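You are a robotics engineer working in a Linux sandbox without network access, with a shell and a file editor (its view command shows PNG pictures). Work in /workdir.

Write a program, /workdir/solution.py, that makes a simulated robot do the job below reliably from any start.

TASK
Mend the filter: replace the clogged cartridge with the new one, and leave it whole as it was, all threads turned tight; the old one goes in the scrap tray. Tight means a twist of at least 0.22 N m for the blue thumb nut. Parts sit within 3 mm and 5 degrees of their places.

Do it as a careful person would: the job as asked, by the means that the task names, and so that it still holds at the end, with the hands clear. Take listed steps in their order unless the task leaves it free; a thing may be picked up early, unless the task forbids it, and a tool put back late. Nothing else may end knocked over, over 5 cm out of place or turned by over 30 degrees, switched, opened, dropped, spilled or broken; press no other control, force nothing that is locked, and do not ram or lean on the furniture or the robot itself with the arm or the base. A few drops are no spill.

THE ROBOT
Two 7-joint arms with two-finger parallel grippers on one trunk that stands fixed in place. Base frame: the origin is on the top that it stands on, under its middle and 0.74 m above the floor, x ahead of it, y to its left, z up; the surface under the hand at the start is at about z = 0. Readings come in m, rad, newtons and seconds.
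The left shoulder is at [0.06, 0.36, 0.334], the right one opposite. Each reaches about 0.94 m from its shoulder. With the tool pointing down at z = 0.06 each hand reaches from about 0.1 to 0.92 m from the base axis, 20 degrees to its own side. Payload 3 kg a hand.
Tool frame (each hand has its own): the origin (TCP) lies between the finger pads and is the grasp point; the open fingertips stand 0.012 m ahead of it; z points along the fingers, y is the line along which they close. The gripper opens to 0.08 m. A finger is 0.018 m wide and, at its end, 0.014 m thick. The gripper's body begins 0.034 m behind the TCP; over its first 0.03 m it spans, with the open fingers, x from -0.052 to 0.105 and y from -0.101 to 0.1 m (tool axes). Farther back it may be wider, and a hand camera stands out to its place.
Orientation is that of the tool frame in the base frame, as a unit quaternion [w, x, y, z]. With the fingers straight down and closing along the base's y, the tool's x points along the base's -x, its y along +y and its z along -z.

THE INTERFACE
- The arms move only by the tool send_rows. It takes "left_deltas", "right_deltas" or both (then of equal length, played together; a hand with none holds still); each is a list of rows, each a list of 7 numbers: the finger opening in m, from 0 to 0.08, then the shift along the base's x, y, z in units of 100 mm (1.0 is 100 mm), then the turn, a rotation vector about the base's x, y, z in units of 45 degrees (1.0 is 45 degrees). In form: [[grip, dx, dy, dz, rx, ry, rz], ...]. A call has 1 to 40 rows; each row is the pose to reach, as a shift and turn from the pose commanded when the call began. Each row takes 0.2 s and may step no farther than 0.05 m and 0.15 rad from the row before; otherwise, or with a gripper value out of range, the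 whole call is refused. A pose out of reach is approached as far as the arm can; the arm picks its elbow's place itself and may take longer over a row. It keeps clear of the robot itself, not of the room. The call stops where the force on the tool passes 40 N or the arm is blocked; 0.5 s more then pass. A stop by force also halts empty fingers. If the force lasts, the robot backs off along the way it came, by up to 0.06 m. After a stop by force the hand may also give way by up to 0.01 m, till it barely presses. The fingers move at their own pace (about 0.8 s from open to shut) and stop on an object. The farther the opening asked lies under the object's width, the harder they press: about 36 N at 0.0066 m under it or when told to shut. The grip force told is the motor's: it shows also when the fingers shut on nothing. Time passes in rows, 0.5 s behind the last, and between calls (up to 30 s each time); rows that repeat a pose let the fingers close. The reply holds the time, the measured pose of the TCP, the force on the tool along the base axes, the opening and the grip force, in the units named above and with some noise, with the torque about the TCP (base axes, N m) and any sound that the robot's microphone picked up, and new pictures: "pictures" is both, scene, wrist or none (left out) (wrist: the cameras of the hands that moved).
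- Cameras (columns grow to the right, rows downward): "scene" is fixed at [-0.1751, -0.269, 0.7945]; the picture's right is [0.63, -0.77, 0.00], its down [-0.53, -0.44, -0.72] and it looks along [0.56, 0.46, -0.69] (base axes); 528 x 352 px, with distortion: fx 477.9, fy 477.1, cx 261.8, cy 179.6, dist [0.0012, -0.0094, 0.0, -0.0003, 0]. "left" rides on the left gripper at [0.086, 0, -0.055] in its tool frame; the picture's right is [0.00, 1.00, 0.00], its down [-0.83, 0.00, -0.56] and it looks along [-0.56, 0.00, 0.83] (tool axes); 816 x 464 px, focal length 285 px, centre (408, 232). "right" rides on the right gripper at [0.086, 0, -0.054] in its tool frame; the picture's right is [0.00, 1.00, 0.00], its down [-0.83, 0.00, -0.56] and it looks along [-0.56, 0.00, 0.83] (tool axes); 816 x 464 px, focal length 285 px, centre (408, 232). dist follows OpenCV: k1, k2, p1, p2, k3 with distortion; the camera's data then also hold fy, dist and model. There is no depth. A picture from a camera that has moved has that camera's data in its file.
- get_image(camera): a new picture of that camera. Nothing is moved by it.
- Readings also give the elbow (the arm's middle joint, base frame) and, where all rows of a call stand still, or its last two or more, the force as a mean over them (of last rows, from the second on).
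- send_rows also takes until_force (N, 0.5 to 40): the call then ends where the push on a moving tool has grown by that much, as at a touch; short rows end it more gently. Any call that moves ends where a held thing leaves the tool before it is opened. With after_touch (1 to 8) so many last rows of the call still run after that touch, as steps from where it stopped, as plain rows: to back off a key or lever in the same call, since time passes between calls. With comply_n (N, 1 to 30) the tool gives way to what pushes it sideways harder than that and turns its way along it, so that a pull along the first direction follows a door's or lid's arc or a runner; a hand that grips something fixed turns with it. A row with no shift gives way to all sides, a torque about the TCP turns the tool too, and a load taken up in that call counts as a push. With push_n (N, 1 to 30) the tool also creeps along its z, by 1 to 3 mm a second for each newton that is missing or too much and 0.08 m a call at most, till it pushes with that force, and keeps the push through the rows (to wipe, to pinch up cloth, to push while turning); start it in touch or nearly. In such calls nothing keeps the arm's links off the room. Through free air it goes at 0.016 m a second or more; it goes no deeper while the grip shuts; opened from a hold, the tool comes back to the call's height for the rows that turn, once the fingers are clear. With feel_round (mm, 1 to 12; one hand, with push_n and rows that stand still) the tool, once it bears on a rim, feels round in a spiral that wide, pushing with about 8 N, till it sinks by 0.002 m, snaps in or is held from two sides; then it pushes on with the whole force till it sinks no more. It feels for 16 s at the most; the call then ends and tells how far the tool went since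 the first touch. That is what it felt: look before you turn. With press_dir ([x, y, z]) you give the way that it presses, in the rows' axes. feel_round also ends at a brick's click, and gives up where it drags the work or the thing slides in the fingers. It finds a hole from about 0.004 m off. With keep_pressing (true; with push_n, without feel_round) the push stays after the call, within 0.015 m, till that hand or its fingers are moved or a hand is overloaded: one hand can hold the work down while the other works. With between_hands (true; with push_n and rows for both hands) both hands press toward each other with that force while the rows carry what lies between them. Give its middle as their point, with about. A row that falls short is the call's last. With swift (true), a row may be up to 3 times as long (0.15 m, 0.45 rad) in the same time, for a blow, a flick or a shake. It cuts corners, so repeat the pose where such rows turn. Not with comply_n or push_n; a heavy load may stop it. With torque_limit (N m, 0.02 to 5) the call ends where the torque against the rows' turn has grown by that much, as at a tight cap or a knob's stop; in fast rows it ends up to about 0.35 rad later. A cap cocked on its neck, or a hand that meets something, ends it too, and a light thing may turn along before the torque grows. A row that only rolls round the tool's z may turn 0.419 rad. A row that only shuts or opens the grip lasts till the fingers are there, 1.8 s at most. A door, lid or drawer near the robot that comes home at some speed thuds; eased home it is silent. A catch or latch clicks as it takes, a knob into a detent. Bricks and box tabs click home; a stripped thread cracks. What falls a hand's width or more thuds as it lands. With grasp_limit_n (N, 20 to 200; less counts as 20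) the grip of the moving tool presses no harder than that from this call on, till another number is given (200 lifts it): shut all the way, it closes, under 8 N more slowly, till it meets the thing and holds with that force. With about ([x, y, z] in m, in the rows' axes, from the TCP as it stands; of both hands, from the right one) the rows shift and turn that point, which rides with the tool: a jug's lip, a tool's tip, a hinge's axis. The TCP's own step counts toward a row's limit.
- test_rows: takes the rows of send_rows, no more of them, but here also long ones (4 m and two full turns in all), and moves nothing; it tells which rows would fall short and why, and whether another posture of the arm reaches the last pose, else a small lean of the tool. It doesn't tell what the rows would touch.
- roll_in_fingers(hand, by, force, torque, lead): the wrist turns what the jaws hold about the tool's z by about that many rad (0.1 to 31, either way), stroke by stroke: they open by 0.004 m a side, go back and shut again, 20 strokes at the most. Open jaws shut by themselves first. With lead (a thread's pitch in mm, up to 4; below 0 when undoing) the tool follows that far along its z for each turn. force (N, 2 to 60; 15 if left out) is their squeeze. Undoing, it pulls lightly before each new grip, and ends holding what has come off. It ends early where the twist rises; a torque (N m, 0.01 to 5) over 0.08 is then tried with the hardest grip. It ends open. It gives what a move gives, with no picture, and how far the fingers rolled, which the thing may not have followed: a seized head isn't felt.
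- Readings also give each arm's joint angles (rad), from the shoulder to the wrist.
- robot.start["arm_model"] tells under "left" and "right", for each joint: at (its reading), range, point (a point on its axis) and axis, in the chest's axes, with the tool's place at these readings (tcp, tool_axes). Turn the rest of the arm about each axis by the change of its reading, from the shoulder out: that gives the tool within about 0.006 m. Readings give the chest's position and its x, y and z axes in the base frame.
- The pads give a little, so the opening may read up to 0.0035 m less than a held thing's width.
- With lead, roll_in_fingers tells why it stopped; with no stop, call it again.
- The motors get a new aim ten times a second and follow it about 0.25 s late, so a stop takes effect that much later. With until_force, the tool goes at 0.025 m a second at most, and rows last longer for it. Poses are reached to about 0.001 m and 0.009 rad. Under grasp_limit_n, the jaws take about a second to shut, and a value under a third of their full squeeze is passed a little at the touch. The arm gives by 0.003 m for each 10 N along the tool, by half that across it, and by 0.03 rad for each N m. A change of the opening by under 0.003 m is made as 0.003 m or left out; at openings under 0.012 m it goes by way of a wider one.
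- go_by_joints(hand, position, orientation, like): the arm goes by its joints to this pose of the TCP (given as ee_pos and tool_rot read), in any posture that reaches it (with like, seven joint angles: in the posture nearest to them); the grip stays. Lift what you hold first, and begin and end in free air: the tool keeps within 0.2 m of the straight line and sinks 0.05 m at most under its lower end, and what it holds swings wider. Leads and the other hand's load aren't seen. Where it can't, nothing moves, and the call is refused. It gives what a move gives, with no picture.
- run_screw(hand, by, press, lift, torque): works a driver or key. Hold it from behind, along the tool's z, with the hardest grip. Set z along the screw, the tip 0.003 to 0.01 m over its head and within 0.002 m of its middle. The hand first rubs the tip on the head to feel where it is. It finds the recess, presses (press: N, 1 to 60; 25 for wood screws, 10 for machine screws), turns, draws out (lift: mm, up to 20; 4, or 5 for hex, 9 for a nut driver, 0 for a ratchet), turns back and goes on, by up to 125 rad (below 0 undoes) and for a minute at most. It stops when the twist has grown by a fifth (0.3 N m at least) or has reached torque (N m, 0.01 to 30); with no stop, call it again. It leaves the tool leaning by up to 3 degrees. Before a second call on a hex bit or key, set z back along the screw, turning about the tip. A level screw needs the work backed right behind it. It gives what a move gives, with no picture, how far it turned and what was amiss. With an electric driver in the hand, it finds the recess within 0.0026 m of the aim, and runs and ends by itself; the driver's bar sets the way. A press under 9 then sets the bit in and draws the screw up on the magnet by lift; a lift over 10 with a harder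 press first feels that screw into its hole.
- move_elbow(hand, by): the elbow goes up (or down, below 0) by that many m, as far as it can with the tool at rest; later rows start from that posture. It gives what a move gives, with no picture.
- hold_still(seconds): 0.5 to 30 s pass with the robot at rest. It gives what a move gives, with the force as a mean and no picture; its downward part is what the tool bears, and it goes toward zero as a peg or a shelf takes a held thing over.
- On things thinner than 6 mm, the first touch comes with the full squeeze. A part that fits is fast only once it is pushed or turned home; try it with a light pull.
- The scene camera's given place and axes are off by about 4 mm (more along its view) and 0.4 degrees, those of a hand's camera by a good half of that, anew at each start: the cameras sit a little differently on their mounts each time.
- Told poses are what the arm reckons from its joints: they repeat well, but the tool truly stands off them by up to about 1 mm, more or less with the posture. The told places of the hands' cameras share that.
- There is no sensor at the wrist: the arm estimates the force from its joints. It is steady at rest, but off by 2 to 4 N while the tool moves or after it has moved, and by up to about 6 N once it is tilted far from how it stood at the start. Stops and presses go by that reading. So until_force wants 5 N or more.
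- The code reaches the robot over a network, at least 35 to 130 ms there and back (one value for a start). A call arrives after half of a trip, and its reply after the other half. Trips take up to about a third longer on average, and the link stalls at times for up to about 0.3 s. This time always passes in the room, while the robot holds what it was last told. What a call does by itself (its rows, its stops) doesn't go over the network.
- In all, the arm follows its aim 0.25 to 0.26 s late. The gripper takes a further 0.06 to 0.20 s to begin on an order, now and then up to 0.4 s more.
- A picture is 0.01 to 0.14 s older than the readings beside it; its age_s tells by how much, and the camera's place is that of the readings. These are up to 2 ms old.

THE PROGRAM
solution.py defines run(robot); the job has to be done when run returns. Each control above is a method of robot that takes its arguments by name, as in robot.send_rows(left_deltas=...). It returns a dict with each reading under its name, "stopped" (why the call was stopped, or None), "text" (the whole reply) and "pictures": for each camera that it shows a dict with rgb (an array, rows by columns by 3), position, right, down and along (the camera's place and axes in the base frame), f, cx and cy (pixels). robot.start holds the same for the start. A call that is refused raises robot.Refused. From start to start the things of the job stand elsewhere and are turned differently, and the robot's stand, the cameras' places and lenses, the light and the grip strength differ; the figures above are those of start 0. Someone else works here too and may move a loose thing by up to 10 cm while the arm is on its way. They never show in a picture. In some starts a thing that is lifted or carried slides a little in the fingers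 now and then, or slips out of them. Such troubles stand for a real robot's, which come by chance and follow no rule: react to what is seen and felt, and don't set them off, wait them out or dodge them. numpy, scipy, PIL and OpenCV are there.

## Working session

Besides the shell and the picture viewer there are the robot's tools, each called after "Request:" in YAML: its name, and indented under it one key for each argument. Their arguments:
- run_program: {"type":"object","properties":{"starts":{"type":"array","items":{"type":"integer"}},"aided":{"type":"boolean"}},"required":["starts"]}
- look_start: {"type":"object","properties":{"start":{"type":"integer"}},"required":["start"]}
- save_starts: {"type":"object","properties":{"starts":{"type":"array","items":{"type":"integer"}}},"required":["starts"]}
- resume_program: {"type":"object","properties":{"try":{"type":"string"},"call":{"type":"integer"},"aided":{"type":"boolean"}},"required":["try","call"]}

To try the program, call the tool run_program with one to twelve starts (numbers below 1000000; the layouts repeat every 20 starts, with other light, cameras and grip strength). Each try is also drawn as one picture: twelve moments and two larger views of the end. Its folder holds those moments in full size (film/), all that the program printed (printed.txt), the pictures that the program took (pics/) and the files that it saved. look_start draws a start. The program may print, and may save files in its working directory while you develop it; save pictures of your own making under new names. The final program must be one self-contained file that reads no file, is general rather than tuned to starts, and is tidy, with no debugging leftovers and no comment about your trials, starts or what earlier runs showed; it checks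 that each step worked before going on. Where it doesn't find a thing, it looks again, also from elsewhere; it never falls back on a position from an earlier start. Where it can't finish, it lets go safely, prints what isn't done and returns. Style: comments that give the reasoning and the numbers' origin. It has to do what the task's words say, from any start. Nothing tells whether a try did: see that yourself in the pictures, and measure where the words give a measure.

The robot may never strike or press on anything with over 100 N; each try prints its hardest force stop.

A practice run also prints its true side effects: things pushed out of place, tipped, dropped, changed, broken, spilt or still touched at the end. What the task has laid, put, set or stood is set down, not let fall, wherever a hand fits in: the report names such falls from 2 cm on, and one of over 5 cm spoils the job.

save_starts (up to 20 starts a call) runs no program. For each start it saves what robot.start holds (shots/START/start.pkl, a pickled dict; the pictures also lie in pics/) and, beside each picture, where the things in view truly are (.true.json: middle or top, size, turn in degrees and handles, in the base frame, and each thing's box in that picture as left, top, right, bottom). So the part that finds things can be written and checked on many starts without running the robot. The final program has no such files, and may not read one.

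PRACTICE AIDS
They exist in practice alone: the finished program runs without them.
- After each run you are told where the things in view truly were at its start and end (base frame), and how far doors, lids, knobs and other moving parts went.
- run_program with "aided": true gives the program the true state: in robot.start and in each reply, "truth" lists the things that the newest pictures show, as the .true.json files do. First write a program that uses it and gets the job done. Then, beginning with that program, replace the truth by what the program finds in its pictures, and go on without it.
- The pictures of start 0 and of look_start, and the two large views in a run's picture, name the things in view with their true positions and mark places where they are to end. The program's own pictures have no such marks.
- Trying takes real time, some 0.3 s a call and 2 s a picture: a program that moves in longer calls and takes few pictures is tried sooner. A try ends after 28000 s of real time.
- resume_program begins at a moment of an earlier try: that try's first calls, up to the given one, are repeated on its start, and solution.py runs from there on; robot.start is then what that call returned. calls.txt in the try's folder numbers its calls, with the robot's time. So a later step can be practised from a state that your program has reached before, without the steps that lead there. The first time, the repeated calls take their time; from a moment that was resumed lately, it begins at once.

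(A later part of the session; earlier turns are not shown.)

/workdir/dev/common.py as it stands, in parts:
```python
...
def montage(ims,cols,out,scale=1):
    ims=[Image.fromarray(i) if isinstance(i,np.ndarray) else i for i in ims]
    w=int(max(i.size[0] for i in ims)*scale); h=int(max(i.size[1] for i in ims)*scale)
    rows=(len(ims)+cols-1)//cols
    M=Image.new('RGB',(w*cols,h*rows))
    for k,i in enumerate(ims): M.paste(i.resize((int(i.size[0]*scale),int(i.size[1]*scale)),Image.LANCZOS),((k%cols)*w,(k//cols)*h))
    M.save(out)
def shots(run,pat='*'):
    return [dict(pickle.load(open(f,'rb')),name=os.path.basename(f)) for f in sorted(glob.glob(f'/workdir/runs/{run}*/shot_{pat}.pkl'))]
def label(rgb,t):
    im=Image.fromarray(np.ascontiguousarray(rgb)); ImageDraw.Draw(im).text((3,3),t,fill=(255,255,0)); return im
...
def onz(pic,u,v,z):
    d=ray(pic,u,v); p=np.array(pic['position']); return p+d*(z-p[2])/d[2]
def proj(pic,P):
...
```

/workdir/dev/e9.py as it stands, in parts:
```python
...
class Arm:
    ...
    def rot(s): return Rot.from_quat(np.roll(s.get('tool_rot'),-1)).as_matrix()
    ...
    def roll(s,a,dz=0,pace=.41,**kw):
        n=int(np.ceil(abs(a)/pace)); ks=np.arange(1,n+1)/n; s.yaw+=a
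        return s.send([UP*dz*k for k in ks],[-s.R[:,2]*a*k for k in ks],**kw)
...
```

```bash
cd /workdir; for s in 3 4 5 6 9 10 11 13; do echo "== $s"; grep "INHAND\|MOVED\|heard\|passed its\|blocked\|went since" runs/011_start$s/printed.txt | sed -e 's/.*INHAND //; s/.*went since the first touch/FEEL/; s/stopped in row.*hand)//; s/||.*//; s/.*el=\[[^]]*\]//; s/ tilt / t/; s/, /,/g' | cut -c1-90 | awk '{if($1==l){printf " %s%s",$2,$3}else{printf "\n%s",$0}; l=$1}'; echo; done
```

```text
== 3

nut [-0.0,-0.0,5.5] t0 [0.3,0.0,5.5]t0 [0.3,-0.2,5.5]t0
dome [-0.7,-0.2,38.2] t0 [-0.8,0.1,38.4]t0 [-0.6,0.0,38.6]t0 [-0.6,-0.1,38.5]t0
plate [-0.9,0.2,7.2] t0 [-1.3,-0.4,7.5]t0 [-0.5,-0.4,7.1]t0 [-1.1,-0.4,7.1]t0
old [10.9,-0.1,42.1] t0 [10.7,0.1,42.4]t0 [11.6,0.1,42.3]t0 [11.0,0.7,41.9]t0
new [0.2,0.4,44.1] t0 [-0.6,0.2,43.2]t0 [0.3,0.1,43.9]t0
plate [-0.4,0.3,7.3] t0 [-0.1,0.2,6.6]t0 [0.7,-0.0,7.4]t0
dome [-0.8,0.7,37.7] t0 [-1.1,0.4,37.4]t0 [-0.9,-0.1,38.2]t1
FEEL: [0.0007,0.0013,-0.0059] : it sank and bears again,or is held from two sides 
dome [-0.9,0.4,37.3] t0
nut [0.2,0.4,6.3] t0 [0.1,-0.2,6.0]t0 [-0.1,-0.0,6.6]t0
== 4

nut [0.3,0.6,5.0] t0 [1.2,0.3,5.6]t0 [0.4,-0.4,5.8]t0
dome [-0.5,-0.2,37.8] t0 [0.4,0.5,38.2]t0 [0.1,-0.5,38.3]t0 [-0.4,-0.4,38.3]t0
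plate [-0.1,0.2,7.4] t0 [-0.7,-0.3,7.4]t0 [-0.2,-0.4,7.4]t0 [-0.4,-0.4,6.9]t0
old [-0.3,0.3,43.2] t0 [0.1,-0.3,42.7]t0 [-0.1,-0.1,43.4]t1 [-0.2,-0.1,43.5]t0
new [-0.7,-0.1,43.3] t0 [-1.0,-0.6,43.3]t0 [-1.0,-0.8,43.1]t0
MOVED
 head pan,tilt: [-0.024,1.108] : the force on the tool passed its limit at 71 N (the readi
TROUBLE : the force on the tool passed its limit at 71 N (the readings are from after the 
== 5

nut [0.4,0.2,5.1] t0 [-0.1,0.1,5.4]t0 [0.1,-0.5,5.3]t0
dome [-0.1,0.4,38.0] t0 [-0.3,0.0,38.9]t0 [-0.6,0.3,38.9]t0 [-0.3,0.1,38.9]t0
plate [-0.5,0.4,6.6] t0 [-0.1,-0.4,6.5]t0 [-0.2,-0.1,6.9]t0 [-0.2,-0.3,6.8]t0
old [-0.1,-0.1,43.6] t0 [0.1,-0.3,43.6]t0 [-0.3,-0.1,43.9]t0 [0.3,-0.4,43.0]t0
new [0.3,-0.2,42.5] t0 [0.2,0.1,42.0]t0 [0.2,0.0,42.4]t0
plate [-0.2,-0.5,7.2] t0 [-0.1,-0.2,7.3]t0 [-0.3,0.0,7.1]t1
FEEL: [-0.0005,0.0,-0.0179] : it sank and bears again,or is held from two sides 
plate [0.2,0.0,5.2] t2
dome [-0.4,-0.4,37.8] t0 [-1.1,-0.1,37.9]t0 [-0.6,0.2,37.7]t1
FEEL: [-0.0033,-0.0008,0.0] 
dome [0.5,-0.0,37.7] t2 [0.6,-0.4,38.3]t2
FEEL: [0.0015,-0.0014,-0.0004] 
dome [0.6,-0.6,38.0] t3 [1.1,-0.2,38.1]t4
FEEL: [-0.0012,-0.0022,0.0] 
dome [0.6,0.1,37.9] t2 [0.6,-0.1,37.8]t2
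FEEL: [0.0008,0.0002,0.0001] : it sank and bears again,or is held from two sides
dome [0.4,-0.1,38.1] t2 [0.3,-0.7,38.1]t3
FEEL: [0.0012,-0.001,-0.0002] : the force on the tool passed its limit at 40 N (the readin
dome [0.7,-0.6,37.6] t2
nut [-0.3,-0.2,5.9] t0 [-0.0,-0.2,5.8]t0 [0.2,-0.3,6.4]t0
== 6

nut [0.3,-0.0,6.2] t0 [0.0,0.3,5.9]t0 [0.1,-0.5,5.8]t0
dome [-0.3,-0.5,37.9] t0 [-0.0,-0.2,38.6]t0 [-0.0,0.0,38.4]t0 [-0.1,-0.1,38.6]t0
plate [-0.8,0.4,7.8] t0 [-1.0,-0.4,7.8]t0 [-1.1,-0.1,8.0]t0 [-0.4,0.3,8.1]t0
old [-0.0,0.6,43.2] t0 [-0.6,0.2,43.1]t0 [0.7,-0.1,43.2]t0 [0.6,-0.1,43.2]t0
new [-1.7,-0.7,43.5] t1 [-1.6,-0.4,43.1]t1 [-2.2,0.0,43.5]t0
plate [-0.5,0.4,7.5] t0 [0.2,-0.2,7.7]t0 [-0.3,0.0,7.4]t0
dome [-0.3,-0.3,37.5] t0 [-1.2,-0.4,37.7]t0 [-0.6,0.0,37.3]t0
nut [-0.1,-0.3,6.1] t0 [-1.3,-0.1,6.1]t0 [-0.4,0.2,6.7]t0
== 9

nut [0.2,-0.1,5.5] t0 [1.2,-1.0,6.2]t0 [1.1,-0.6,5.3]t0
dome [-0.2,0.1,38.0] t0 [0.8,-0.3,39.2]t0 [0.4,0.2,39.0]t0 [1.0,-0.1,38.3]t1
plate [-0.7,-1.0,7.2] t0 [0.0,-0.1,6.8]t0 [-0.3,0.0,7.4]t0 [0.2,-0.3,7.3]t0
old [-0.0,-0.8,43.5] t0 [0.2,-0.6,43.3]t0 [0.3,-0.2,44.7]t0 [0.4,-0.0,43.8]t0
new [0.0,-0.4,43.6] t0
 heard: thud : the held thing left the tool 
== 10

nut [0.3,0.0,6.5] t0 [0.3,-0.8,6.2]t0 [0.4,-0.1,6.3]t0
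dome [-0.6,0.2,37.9] t0 [0.1,-0.1,37.8]t0 [0.0,0.2,38.2]t0 [0.1,-0.5,37.7]t0
plate [0.0,0.2,7.5] t0 [-0.2,-0.7,7.6]t0 [-0.4,-1.1,7.6]t0 [-0.2,-0.3,7.6]t0
old [-0.2,-0.4,43.4] t0 [-0.2,-0.4,44.1]t0 [-0.1,-0.2,43.3]t0 [-0.5,-0.5,43.4]t0
new [0.4,0.1,43.9] t0 [-0.8,0.1,44.3]t0 [-0.7,-0.6,43.8]t0
plate [0.0,-0.1,7.5] t0 [-0.2,0.3,7.2]t0 [-0.1,-0.2,7.2]t0
FEEL: [0.0005,0.001,-0.0001] : it sank and bears again,or is held from two sides 
plate [-0.4,-0.5,7.2] t0
MOVED
dome [0.4,-0.2,37.6] t0
 heard: thud : the held thing left the tool 
== 11

nut [-0.1,-0.2,4.9] t0 [0.5,0.6,4.7]t0 [-0.0,-0.5,4.6]t0
dome [-0.2,-0.1,37.4] t0 [-0.9,0.5,37.4]t0 [-0.7,-0.0,38.2]t0 [-0.9,0.3,37.7]t0
plate [-1.9,-0.7,7.4] t0 [-1.1,-0.4,7.8]t0 [-1.2,-0.7,7.3]t0 [-1.2,0.1,8.0]t0
old [-0.4,-0.3,43.5] t0 [-1.2,0.4,42.8]t0 [-0.8,-0.2,44.1]t0 [-0.9,0.4,43.7]t0
new [0.3,-0.8,43.3] t0 [0.1,-1.1,43.5]t0 [-0.4,-0.5,43.1]t0
MOVED
plate [-0.5,0.3,7.5] t0 [-0.3,0.3,7.8]t0 [-0.5,-0.6,7.5]t0
FEEL: [-0.0002,0.0013,-0.0002] : it sank and bears again,or is held from two sides 
plate [-0.9,-0.1,7.2] t0
dome [-0.1,0.4,37.7] t0 [-0.0,-0.8,38.5]t0 [-0.3,-0.8,37.7]t0
nut [0.3,0.1,5.9] t0 [-0.1,-0.3,6.1]t0 [0.2,-0.3,5.7]t0
== 13

nut [0.8,0.9,5.3] t0 [0.4,-0.8,6.2]t0 [0.9,-0.9,5.6]t0
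dome [-2.0,0.0,37.8] t0 [-1.5,-1.0,38.3]t0 [-1.4,-0.5,38.6]t0 [-1.6,-1.0,38.8]t0
plate [-0.6,-0.7,7.5] t0 [-0.9,-0.2,7.4]t0 [-0.5,-0.1,7.2]t0 [-0.9,0.2,7.1]t0
old [-1.5,-0.1,43.6] t0 [-1.2,-0.1,43.5]t0 [-1.6,-0.8,43.5]t0 [-1.2,-1.1,44.4]t0
new [0.6,-0.6,43.4] t0 [-0.2,0.1,43.7]t0 [0.1,-0.3,43.1]t0
plate [0.2,-0.3,7.3] t0 [1.4,-0.2,7.0]t0 [1.3,0.2,7.1]t0
MOVED
dome [0.4,-0.2,37.9] t0 [1.3,-0.1,37.9]t0 [0.5,-0.4,37.8]t0
nut [0.3,-0.9,6.1] t0 [0.5,1.1,5.6]t0 [0.0,0.1,6.5]t0
```

```bash
cd /workdir; f(){ sed -e 's/ q4=.*el=\[[^]]*\]//; s/stopped in row/S/; s/(right hand): the force on the tool changed by as much as was asked/force/; s/, /,/g' | cut -c1-260; }; sed -n '/pick plate/,/pick nut/p' runs/011_start5/printed.txt | grep -v INHAND | f | tail -32; for s in 11 13; do grep -B4 -A4 MOVED runs/011_start$s/printed.txt | f; done
```

```text
  #150 shot 40 plate_seated
  #151 t=215/322 r jaws<fit p=[373.2,18.0,149.1] F=[1.2,0.5,-0.3] w=0.0536 || plate=[0.373,0.018,0.143] tilt 0 yaw -146.0
  #152 t=216/322 r move<go<rise p=[373.1,18.7,210.0] F=[-0.7,1.4,-0.7] w=0.0536
  #153 shot 41 plate_done
pick dome (np.float64(0.02416526336012769),np.float64(-0.27824554662410295),np.float64(0.0))
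  #154 t=218/324 r move<go<pick p=[275.6,84.1,209.6] F=[0.1,0.2,0.7] w=0.0536
  #155 shot 42 dome_high
  #156 t=219/325 r move<go<pick p=[276.2,84.2,136.3] F=[-0.2,1.6,-0.5] w=0.0536
  #157 shot 43 dome_pre
  #158 t=221/327 r move<go<pick p=[275.9,84.3,95.8] F=[-0.2,0.8,2.3] w=0.0796
  #159 shot 44 dome_at
  #160 t=222/332 r jaws<pick p=[275.9,84.3,95.8] F=[-0.3,0.7,2.3] w=0.0575
  #161 shot 45 dome_grip
  #162 t=224/335 r move<go<rise p=[275.8,83.7,276.2] F=[1.8,1.4,-1.0] w=0.0575 || dome=[0.276,0.084,0.238] tilt 0 yaw -148.0
  #163 t=226/337 r move<go<fit p=[373.1,18.1,275.9] F=[0.0,-0.2,-1.3] w=0.0575 || dome=[0.374,0.018,0.238] tilt 0 yaw -132.0
  #164 shot 46 dome_held
  #165 t=227/339 r move<go<fit p=[371.3,18.9,265.4] F=[1.3,-0.7,0.9] w=0.0575 || dome=[0.372,0.019,0.227] tilt 0 yaw -132.0
  #166 t=232/347 r move<fit p=[371.6,18.8,151.7] F=[0.2,0.5,1.3] w=0.0575 S 25 force || dome=[0.372,0.019,0.114] tilt 1 yaw -132.0
  #167 t=250/398 r fit p=[368.7,17.8,151.7] F=[3.6,0.0,-0.4] w=0.0575 the right tool went since the first touch: [-0.0033,-0.0008,0.0] || head=[0.37,0.018,0.092] tilt 0 yaw -142.0 new=[0.37,0.018,0.098] tilt 0 yaw 34.0 plate=[0.371,0.018,0.143] tilt 0 yaw -146
  #168 t=250/401 r move<fit p=[368.8,18.3,151.3] F=[2.4,0.1,-0.1] w=0.0575 S 2 force
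  #169 t=268/455 r fit p=[370.4,17.3,151.0] F=[0.3,1.5,2.5] w=0.0575 the right tool went since the first touch: [0.0015,-0.0014,-0.0004] || head=[0.372,0.018,0.092] tilt 0 yaw -142.0 old=[0.368,0.201,0.052] tilt 0 yaw -138.0
  #170 t=268/458 r move<fit p=[370.9,17.0,151.1] F=[0.9,2.0,1.7] w=0.0575 S 2 force || dome=[0.369,0.017,0.113] tilt 4 yaw -129.0
  #171 t=286/513 r fit p=[369.5,15.0,150.9] F=[6.8,3.8,5.1] w=0.0575 the right tool went since the first touch: [-0.0012,-0.0022,0.0] || head=[0.371,0.016,0.092] tilt 0 yaw -142.0 new=[0.37,0.015,0.098] tilt 0 yaw 37.0 plate=[0.371,0.015,0.143] tilt 0 yaw -143
  #172 t=286/516 r move<fit p=[369.5,15.2,150.8] F=[1.6,0.3,1.3] w=0.0575 S 2 force
  #173 t=291/529 r fit p=[370.5,15.5,151.1] F=[0.4,-0.6,1.0] w=0.0575 the right tool went since the first touch: [0.0008,0.0002,0.0001] S 3 (right hand): it sank and bears again,or is held from two sides
  #174 t=292/532 r move<fit p=[370.4,15.5,151.1] F=[0.2,-2.2,2.0] w=0.0575 S 2 force
  #175 t=301/559 r fit p=[371.6,14.9,150.6] F=[-0.2,-0.5,0.5] w=0.0575 the right tool went since the first touch: [0.0012,-0.001,-0.0002] S 3 (right hand): the force on the tool passed its limit at 40 N (the readings are from after the stop) || dome=[0.37,0.01
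  #176 shot 47 dome_seated
  #177 t=302/562 r jaws<fit p=[371.5,14.9,150.6] F=[0.2,-0.2,0.0] w=0.0745
  #178 t=303/563 r move<go<rise p=[371.9,14.4,210.0] F=[0.1,0.0,-0.2] w=0.0745
  #179 shot 48 dome_done
pick nut (np.float64(0.0249921120744906),np.float64(-0.002629308503133254),np.float64(0.0))
  #136 t=201/299 r move<go<pick p=[389.5,-177.1,210.2] F=[0.1,0.7,-0.5] w=0.0569
  #137 shot 35 plate_high
  #138 t=203/301 r move<go<pick p=[389.3,-176.2,63.1] F=[0.0,-0.6,0.7] w=0.0569 || plate=[0.325,-0.15,0.015] tilt 0 yaw -137.0
  #139 shot 36 plate_pre || plate=[0.316,-0.147,0.015] tilt 0 yaw -136.0
MOVED
  #140 t=205/303 r move<go<rise p=[389.1,-176.0,209.8] F=[0.5,0.7,-1.1] w=0.0569 || plate=[0.306,-0.143,0.015] tilt 0 yaw -136.0
pick plate (np.float64(0.02073707022586299),np.float64(1.4209765913790031),np.float64(0.0))
  #141 t=208/305 r move<go<pick p=[304.9,-143.4,210.0] F=[2.4,-1.7,-0.6] w=0.0569
  #142 shot 37 plate_high
  #155 t=209/299 r move<go<pick p=[401.5,35.9,135.4] F=[-1.4,0.7,2.0] w=0.0546
  #156 shot 43 dome_pre
  #157 t=211/302 r move<go<pick p=[407.0,42.9,113.0] F=[-0.3,6.7,32.5] w=0.0801 || dome=[0.407,0.047,0.063] tilt 13 yaw -119.0
  #158 shot 44 dome_at
MOVED
  #159 t=212/305 r move<go<rise p=[401.6,36.0,210.2] F=[-1.4,-0.2,-0.4] w=0.0801 || dome=[0.401,0.035,0.058] tilt 0 yaw -116.0
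pick dome (np.float64(0.024172517460019152),np.float64(-0.2758275133269493),np.float64(0.0))
  #160 t=213/305 r move<go<pick p=[401.2,34.9,210.0] F=[-0.9,0.4,-0.1] w=0.0801
  #161 shot 45 dome_high
```

```bash
cd /workdir; cat > dev/v1.py <<'E'
import sys; sys.path.insert(0,'dev')
from common import *
A=shots('011_start9','03[45]*'); B=shots('011_start10','05[01]*'); C=shots('011_start9','00[12]*');D=shots('011_start10','04[34]*')
montage([label(s['pic']['rgb'],s['name']) for s in A+B+C+D],2,'dev/a.png')
E
python dev/v1.py
```

```text
(no output)
```

View /workdir/dev/a.png

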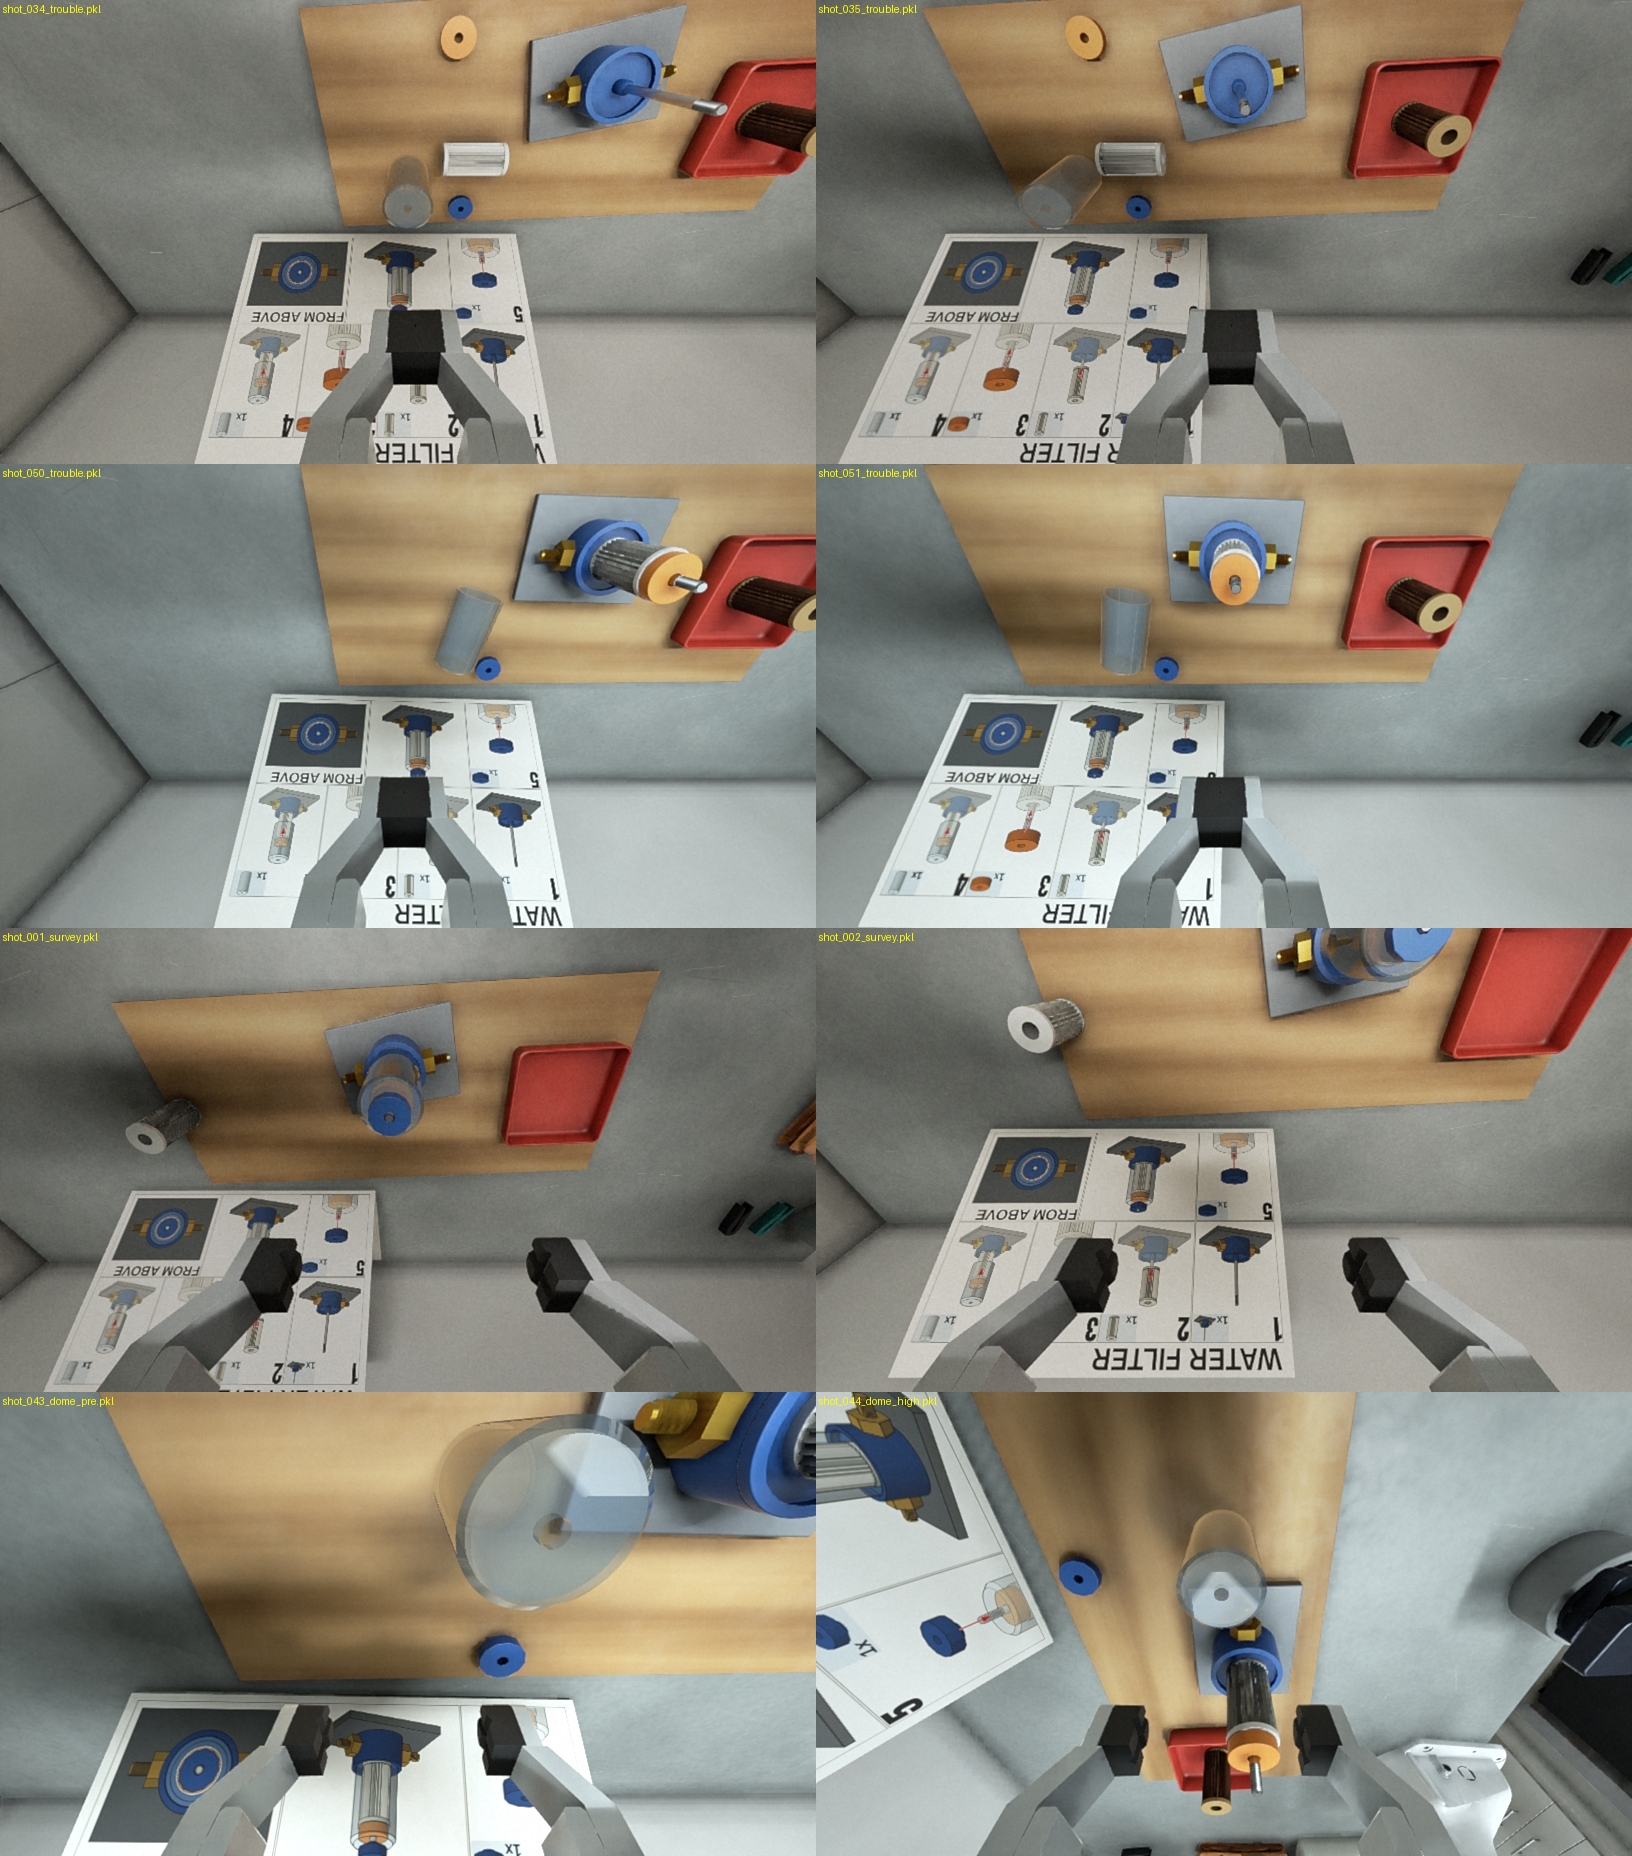

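```bash
cd /workdir; cat > dev/v1.py <<'E'
import sys; sys.path.insert(0,'dev')
from common import *
ims=[]
for run in ('011_start6','011_start13'):
  for tag,box in (('005*',(300,60,540,330)),('*dome_pre',(300,110,540,380)),('*dome_held',(300,160,540,430)),('*dome_seated',(300,160,540,430)),('*nut_held',(300,160,540,430))):
    s=shots(run,tag)[0]; ims.append(s['pic']['rgb'][box[1]:box[3],box[0]:box[2]])
montage(ims,5,'dev/a.png',1.7)
E
python dev/v1.py
```

```text
(no output)
```

View /workdir/dev/a.png

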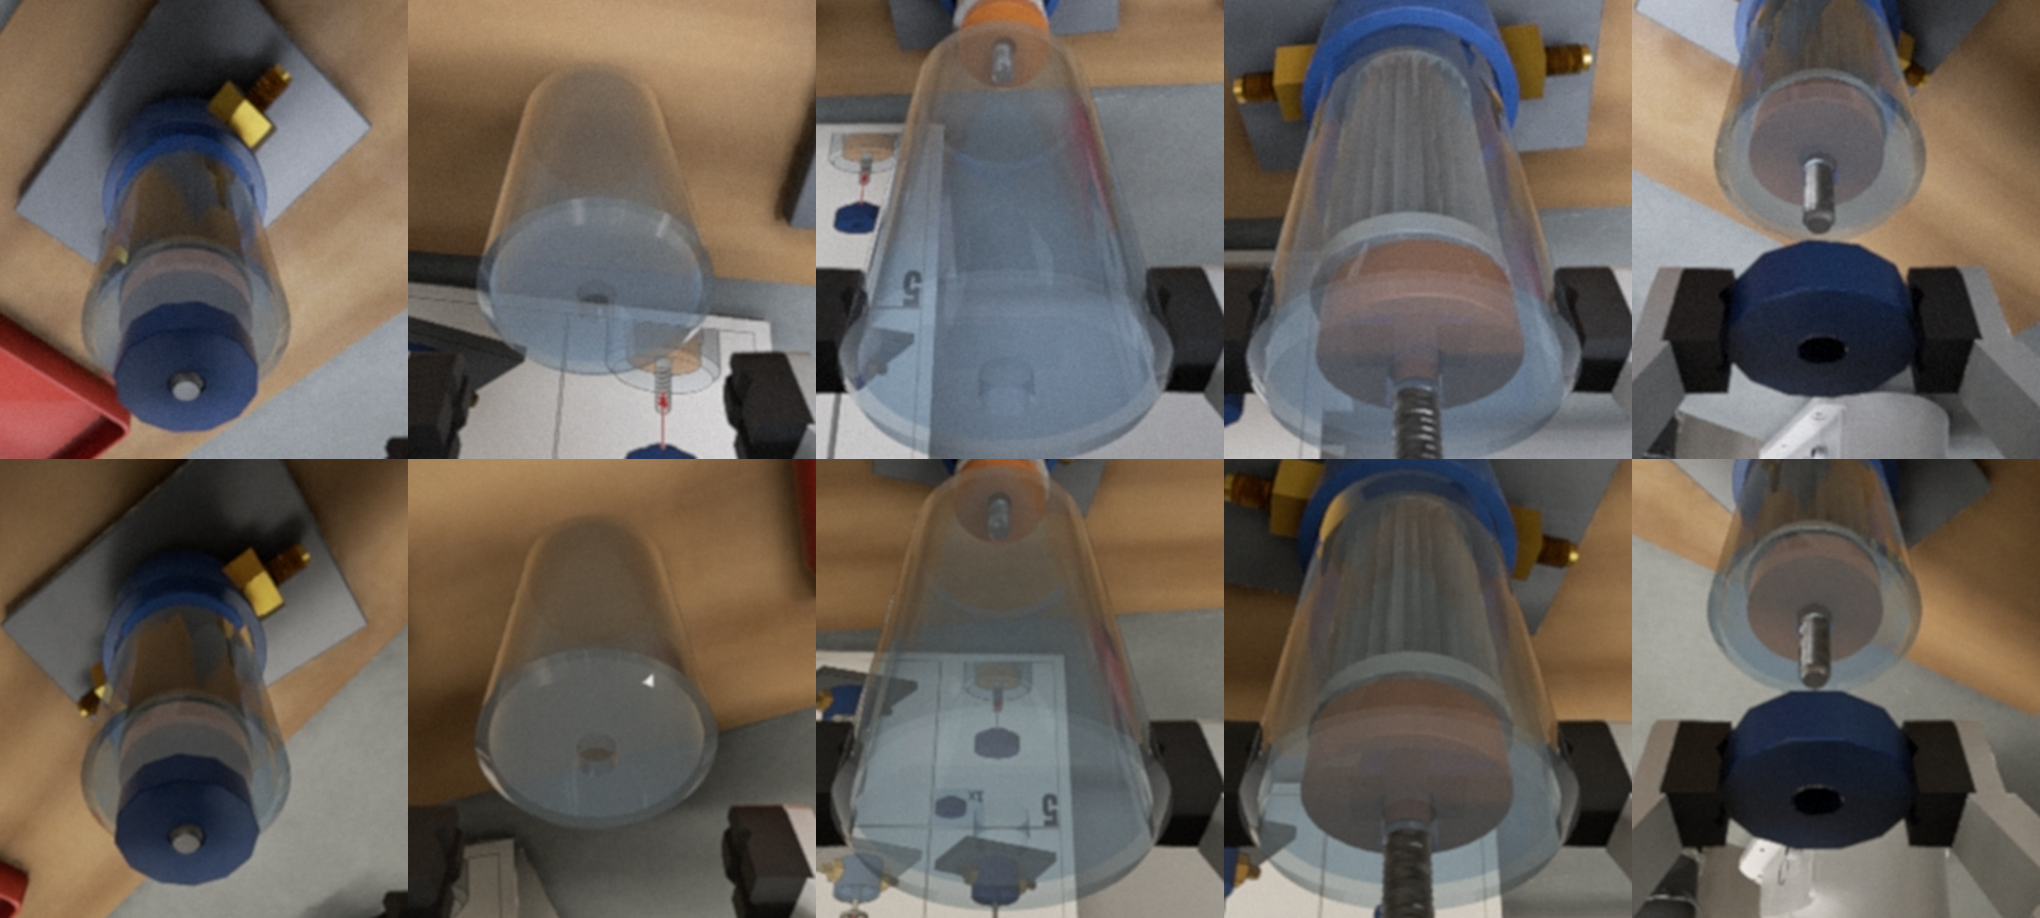

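```bash
cd /workdir; cat > dev/core0.py <<'E'
import numpy as np, cv2
from collections import namedtuple
from scipy.spatial.transform import Rotation as Rot
from scipy.ndimage import map_coordinates
UP=np.array([0,0,1.])
def unit(v): return v/np.maximum(np.linalg.norm(v,axis=-1,keepdims=True),1e-9)
class View:
    def __init__(s,pic,tcp,rot,opening,mount=np.zeros(6)):
        s.pic=pic; s.tcp,s.rot,s.opening=tcp,rot,opening
        s.rgb=pic['rgb'].astype(np.float32)
        log=np.log(s.rgb+20)
        tone=np.dstack([log.mean(2)*.6,log[...,0]-log[...,1],log[...,1]-log[...,2]])
        tone=cv2.GaussianBlur(tone,(0,0),.9)
        s.grad=np.dstack([cv2.Scharr(tone,-1,1,0),cv2.Scharr(tone,-1,0,1)])/32
        s.noise=float(np.median(np.linalg.norm(s.grad,axis=2)))
        s.remount(mount)
    def remount(s,mount):
        axes=np.column_stack([s.pic[k] for k in('right','down','along')])
        s.eye=np.array(s.pic['position'])+axes@mount[:3]
        s.axes=axes@Rot.from_rotvec(mount[3:]).as_matrix()
        s.free=np.ones(s.rgb.shape[:2],np.uint8)
        for side in(-1,1):
            w=s.opening/2
            P=[(x,side*(w+y),z) for x in(-.011,.011) for y,z in((.0005,.013),(.016,.013),(.0005,-.012),(.04,-.04),(.012,-.04))]
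            cv2.fillConvexPoly(s.free,cv2.convexHull(s.pixel(s.tcp+np.array(P)@s.rot.T).astype(np.int32)),0)
        s.free[:2]=s.free[-8:]=s.free[:,:2]=s.free[:,-2:]=0
    def pixel(s,P):
        c=(P-s.eye)@s.axes
        return c[...,:2]/np.maximum(c[...,2:],1e-3)*s.pic['f']+[s.pic['cx']-.5,s.pic['cy']-.5]
    def ground(s,uv,z):
        d=np.concatenate([(uv-[s.pic['cx']-.5,s.pic['cy']-.5])/s.pic['f'],np.ones(uv.shape[:-1]+(1,))],-1)@s.axes.T
        return s.eye+d*(z-s.eye[2])/d[...,2:]
    def index(s,uv):
        return np.clip(uv[...,1]+.5,0,s.free.shape[0]-1).astype(int),np.clip(uv[...,0]+.5,0,s.free.shape[1]-1).astype(int)
    def trace(s,P,T):
        uv=s.pixel(P); t=unit(s.pixel(P+T*1e-3)-uv)
        return uv,t[...,::-1]*[1,-1]
    def edges(s,uv,n,reach):
        off=np.arange(-reach-.5,reach+.51,.5); t=n[:,::-1]*[1,-1]
        g=0
        for k in(-1.5,0,1.5):
            at=(uv[:,None]+off[:,None]*n[:,None]+k*t[:,None]).astype(np.float32)
            g=g+np.dstack([cv2.remap(np.ascontiguousarray(s.grad[...,i:i+3]),at[...,0],at[...,1],cv2.INTER_LINEAR) for i in(0,3)])/3
        across=np.linalg.norm(g[...,:3]*n[:,None,:1]+g[...,3:]*n[:,None,1:],axis=2)
        along=np.linalg.norm(g[...,:3]*t[:,None,:1]+g[...,3:]*t[:,None,1:],axis=2)
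        mid=across[:,1:-1]; peak=(mid>=across[:,:-2])&(mid>across[:,2:])
        clear=np.maximum(mid**2-4*along[:,1:-1]**2,0)/(mid**2+(2*s.noise)**2)*peak
        j=np.argmax(clear*np.sqrt(mid)*np.exp(-(off[1:-1]/reach)**2),1); i=np.arange(len(uv))
        a,b,c=across[i,j],across[i,j+1],across[i,j+2]
        return off[j+1]+.25*(c-a)/np.maximum(2*b-a-c,1e-9)*peak[i,j],clear[i,j]
def lathe(profile,bore,base,axis,eye,count):
    """profile: (radius,height) from the foot up."""
    base,axis=base[...,None,:],axis[...,None,:]
    to=eye-base; high=(to*axis).sum(-1,keepdims=True); side=to-high*axis
    far=np.linalg.norm(side,axis=-1,keepdims=True); e1=unit(side); e2=np.cross(axis,e1)
    P,T,W=[],[],[]
    def circle(r,h,n):
        a=((np.arange(n)+.5)*2*np.pi/n)[:,None]; out=np.cos(a)*e1+np.sin(a)*e2
        P.append(base+h*axis+r*out); T.append(np.cross(axis,out)); return far*np.cos(a)-r,high-h
    ends=[(0,profile[0][1]),*profile,(0,profile[-1][1])]
    for before,(r,h),after in zip(ends,ends[1:],ends[2:]):
        out,up=circle(r,h,count)
        faces=[(b[1]-a[1])*out-(b[0]-a[0])*up>0 for a,b in((before,(r,h)),((r,h),after))]
        W.append(faces[0]|faces[1])
        if after[0]==r:
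            n=max(1,int(count*(after[1]-h)/r/6)); hs=(h+(after[1]-h)*(np.arange(n)+.5)/n)[:,None]
            c=np.minimum(r/far,1)
            for sgn in(-1,1):
                P.append(base+hs*axis+r*(c*e1+sgn*np.sqrt(1-c*c)*e2)); T.append(axis+0*P[-1]); W.append((far>r)&(hs>-1))
    for r,h,sgn in bore:
        out,up=circle(r,h,count//3); W.append((sgn*up>0)&(out<9))
    return np.concatenate(P,-2),np.concatenate(T,-2),np.concatenate(W,-2)[...,0]
def rectangle(centre,yaw,a,b,count=24):
    c,s=np.cos(yaw),np.sin(yaw); ex,ey=np.array([c,s,0]),np.array([-s,c,0]); k=np.linspace(-.9,.9,count)[:,None]
    P=[centre+k*a*ex+g*b*ey for g in(-1,1)]+[centre+g*a*ex+k*b*ey for g in(-1,1)]
    return np.vstack(P),np.repeat([ex,ex,ey,ey],count,0),np.ones(4*count,bool)
def refine(views,model,x,spread,reaches=(5,3,2,1.5)):
    x0=x=np.array(x,float); spread=np.array(spread,float)
    for reach in reaches:
        rows=[];total=0
        for v in views:
            P,T,W=model(x,v); uv,n=v.trace(P,T); W=W&(v.free[v.index(uv)]>0)
            if not W.any(): continue
            d,w=v.edges(uv[W],n[W],reach)
            J=np.stack([((v.pixel(model(x+e*1e-2,v)[0])-uv)*n).sum(1)[W]*100 for e in np.diag(spread)],1)
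            rows.append(np.c_[J,d,w])
        if not rows: return x,0.
        rows=np.vstack(rows); J,d,w=rows[:,:-2],rows[:,-2],rows[:,-1]; step=np.zeros(len(x))
        for k in range(6):
            r=d-J@step; q=w/(1+(r/(reach/3 if k else reach))**2)**2
            step=np.linalg.solve((J.T*q)@J+np.eye(len(x)),(J.T*q)@d+(x0-x)/spread)
        x=x+step*spread
    return x,float(np.mean(w*np.exp(-(d-J@step)**2/2)))
E
cat > dev/vt.py <<'E'
import sys; sys.path.insert(0,'dev')
from common import *
from core0 import *
def mkview(s,mount=np.zeros(6)):
    r=s['r']; return View(s['pic'],np.array(r['right_ee_pos']),Rot.from_quat(np.roll(r['right_tool_rot'],-1)).as_matrix(),r['right_gripper_width'],mount)
def draw(v,models,box=None,k=3):
    im=cv2.resize(v.pic['rgb'],None,fx=k,fy=k,interpolation=cv2.INTER_CUBIC); allp=[]
    for P,T,W in models:
        uv=v.pixel(P)[W]; allp.append(uv)
        for p in uv:
            ok=v.free[v.index(p)]
            cv2.circle(im,tuple(int(q) for q in ((p+.5)*k-.5)*16),14,(0,255,0) if ok else (255,0,255),-1,cv2.LINE_AA,4)
    if box is None:
        a=np.vstack(allp); lo=np.maximum(a.min(0)-12,0).astype(int); hi=(a.max(0)+12).astype(int); box=(*lo,*hi)
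    return im[box[1]*k:box[3]*k,box[0]*k:box[2]*k]
E
cat > dev/v2.py <<'E'
from vt import *
import time
for run in ('011_start6','011_start13','010_start0','011_start9'):
    S=shots(run,'00[1-8]*'); V=[mkview(s) for s in S]; t=S[2]['truth']['head']; h=t['centre']; t0=time.time()
    def model(x,v):
        if not hasattr(v,'a0'): v.a0=np.column_stack([v.pic[k] for k in('right','down','along')])
        v.eye=np.array(v.pic['position'])+v.a0@x[:3]; v.axes=v.a0@Rot.from_rotvec(x[3:6]).as_matrix()
        c=np.array([x[6],x[7],0])
        m=[lathe([(x[9],.156),(x[9],.172)],[],c,UP,v.eye,60),rectangle(c+UP*x[10],x[8],x[11],x[12]),lathe([(x[13],x[10]),(x[13],x[14])],[],c,UP,v.eye,48)]
        return [np.concatenate(k) for k in zip(*m)]
    x=[0]*6+[h[0],h[1],np.radians(t['yaw']),.0176,.015,.075,.055,.035,.066]
    sp=[.003]*3+[.006]*3+[.001,.001,.02,.0005,.003,.001,.001,.002,.004]
    x,q=refine(V,model,x,sp,(12,9,7,5,4,3,2,1.5,1.5))
    print(run,'noise',round(V[0].noise,4),np.round(x[:3]*1000,2),np.round(np.degrees(x[3:6]),2),np.round((x[6:8]-h[:2])*1000,2),np.round(x[9:]*1000,2),round(q,2),time.time()-t0)
    if run=='011_start6':
        montage([draw(V[i],[model(x,V[i])]) for i in (2,4,7)],3,'dev/a.png',.8)
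E
python dev/v2.py
```

```text
011_start6 noise 0.0067 [-0.77 -0.2   1.99] [0.21 0.03 0.15] [0.88 0.71] [17.33 22.44 74.9  54.95 34.88 64.19] 0.53 1.1866178512573242
011_start13 noise 0.006 [-0.09  0.99  2.42] [-0.02 -0.03  0.07] [ 0.9  -0.08] [17.28 22.28 74.92 54.93 34.86 65.09] 0.56 1.1511335372924805
010_start0 noise 0.008 [ 2.08 -2.74 -0.2 ] [-0.11 -0.14 -0.1 ] [-0.02  1.47] [17.52 22.86 74.62 54.87 34.94 65.28] 0.54 1.148775339126587
011_start9 noise 0.0084 [-2.09  2.06  4.14] [-0.16 -0.07 -0.06] [-0.49  2.38] [17.49 22.5  74.76 54.85 34.84 64.66] 0.56 1.1822936534881592
```

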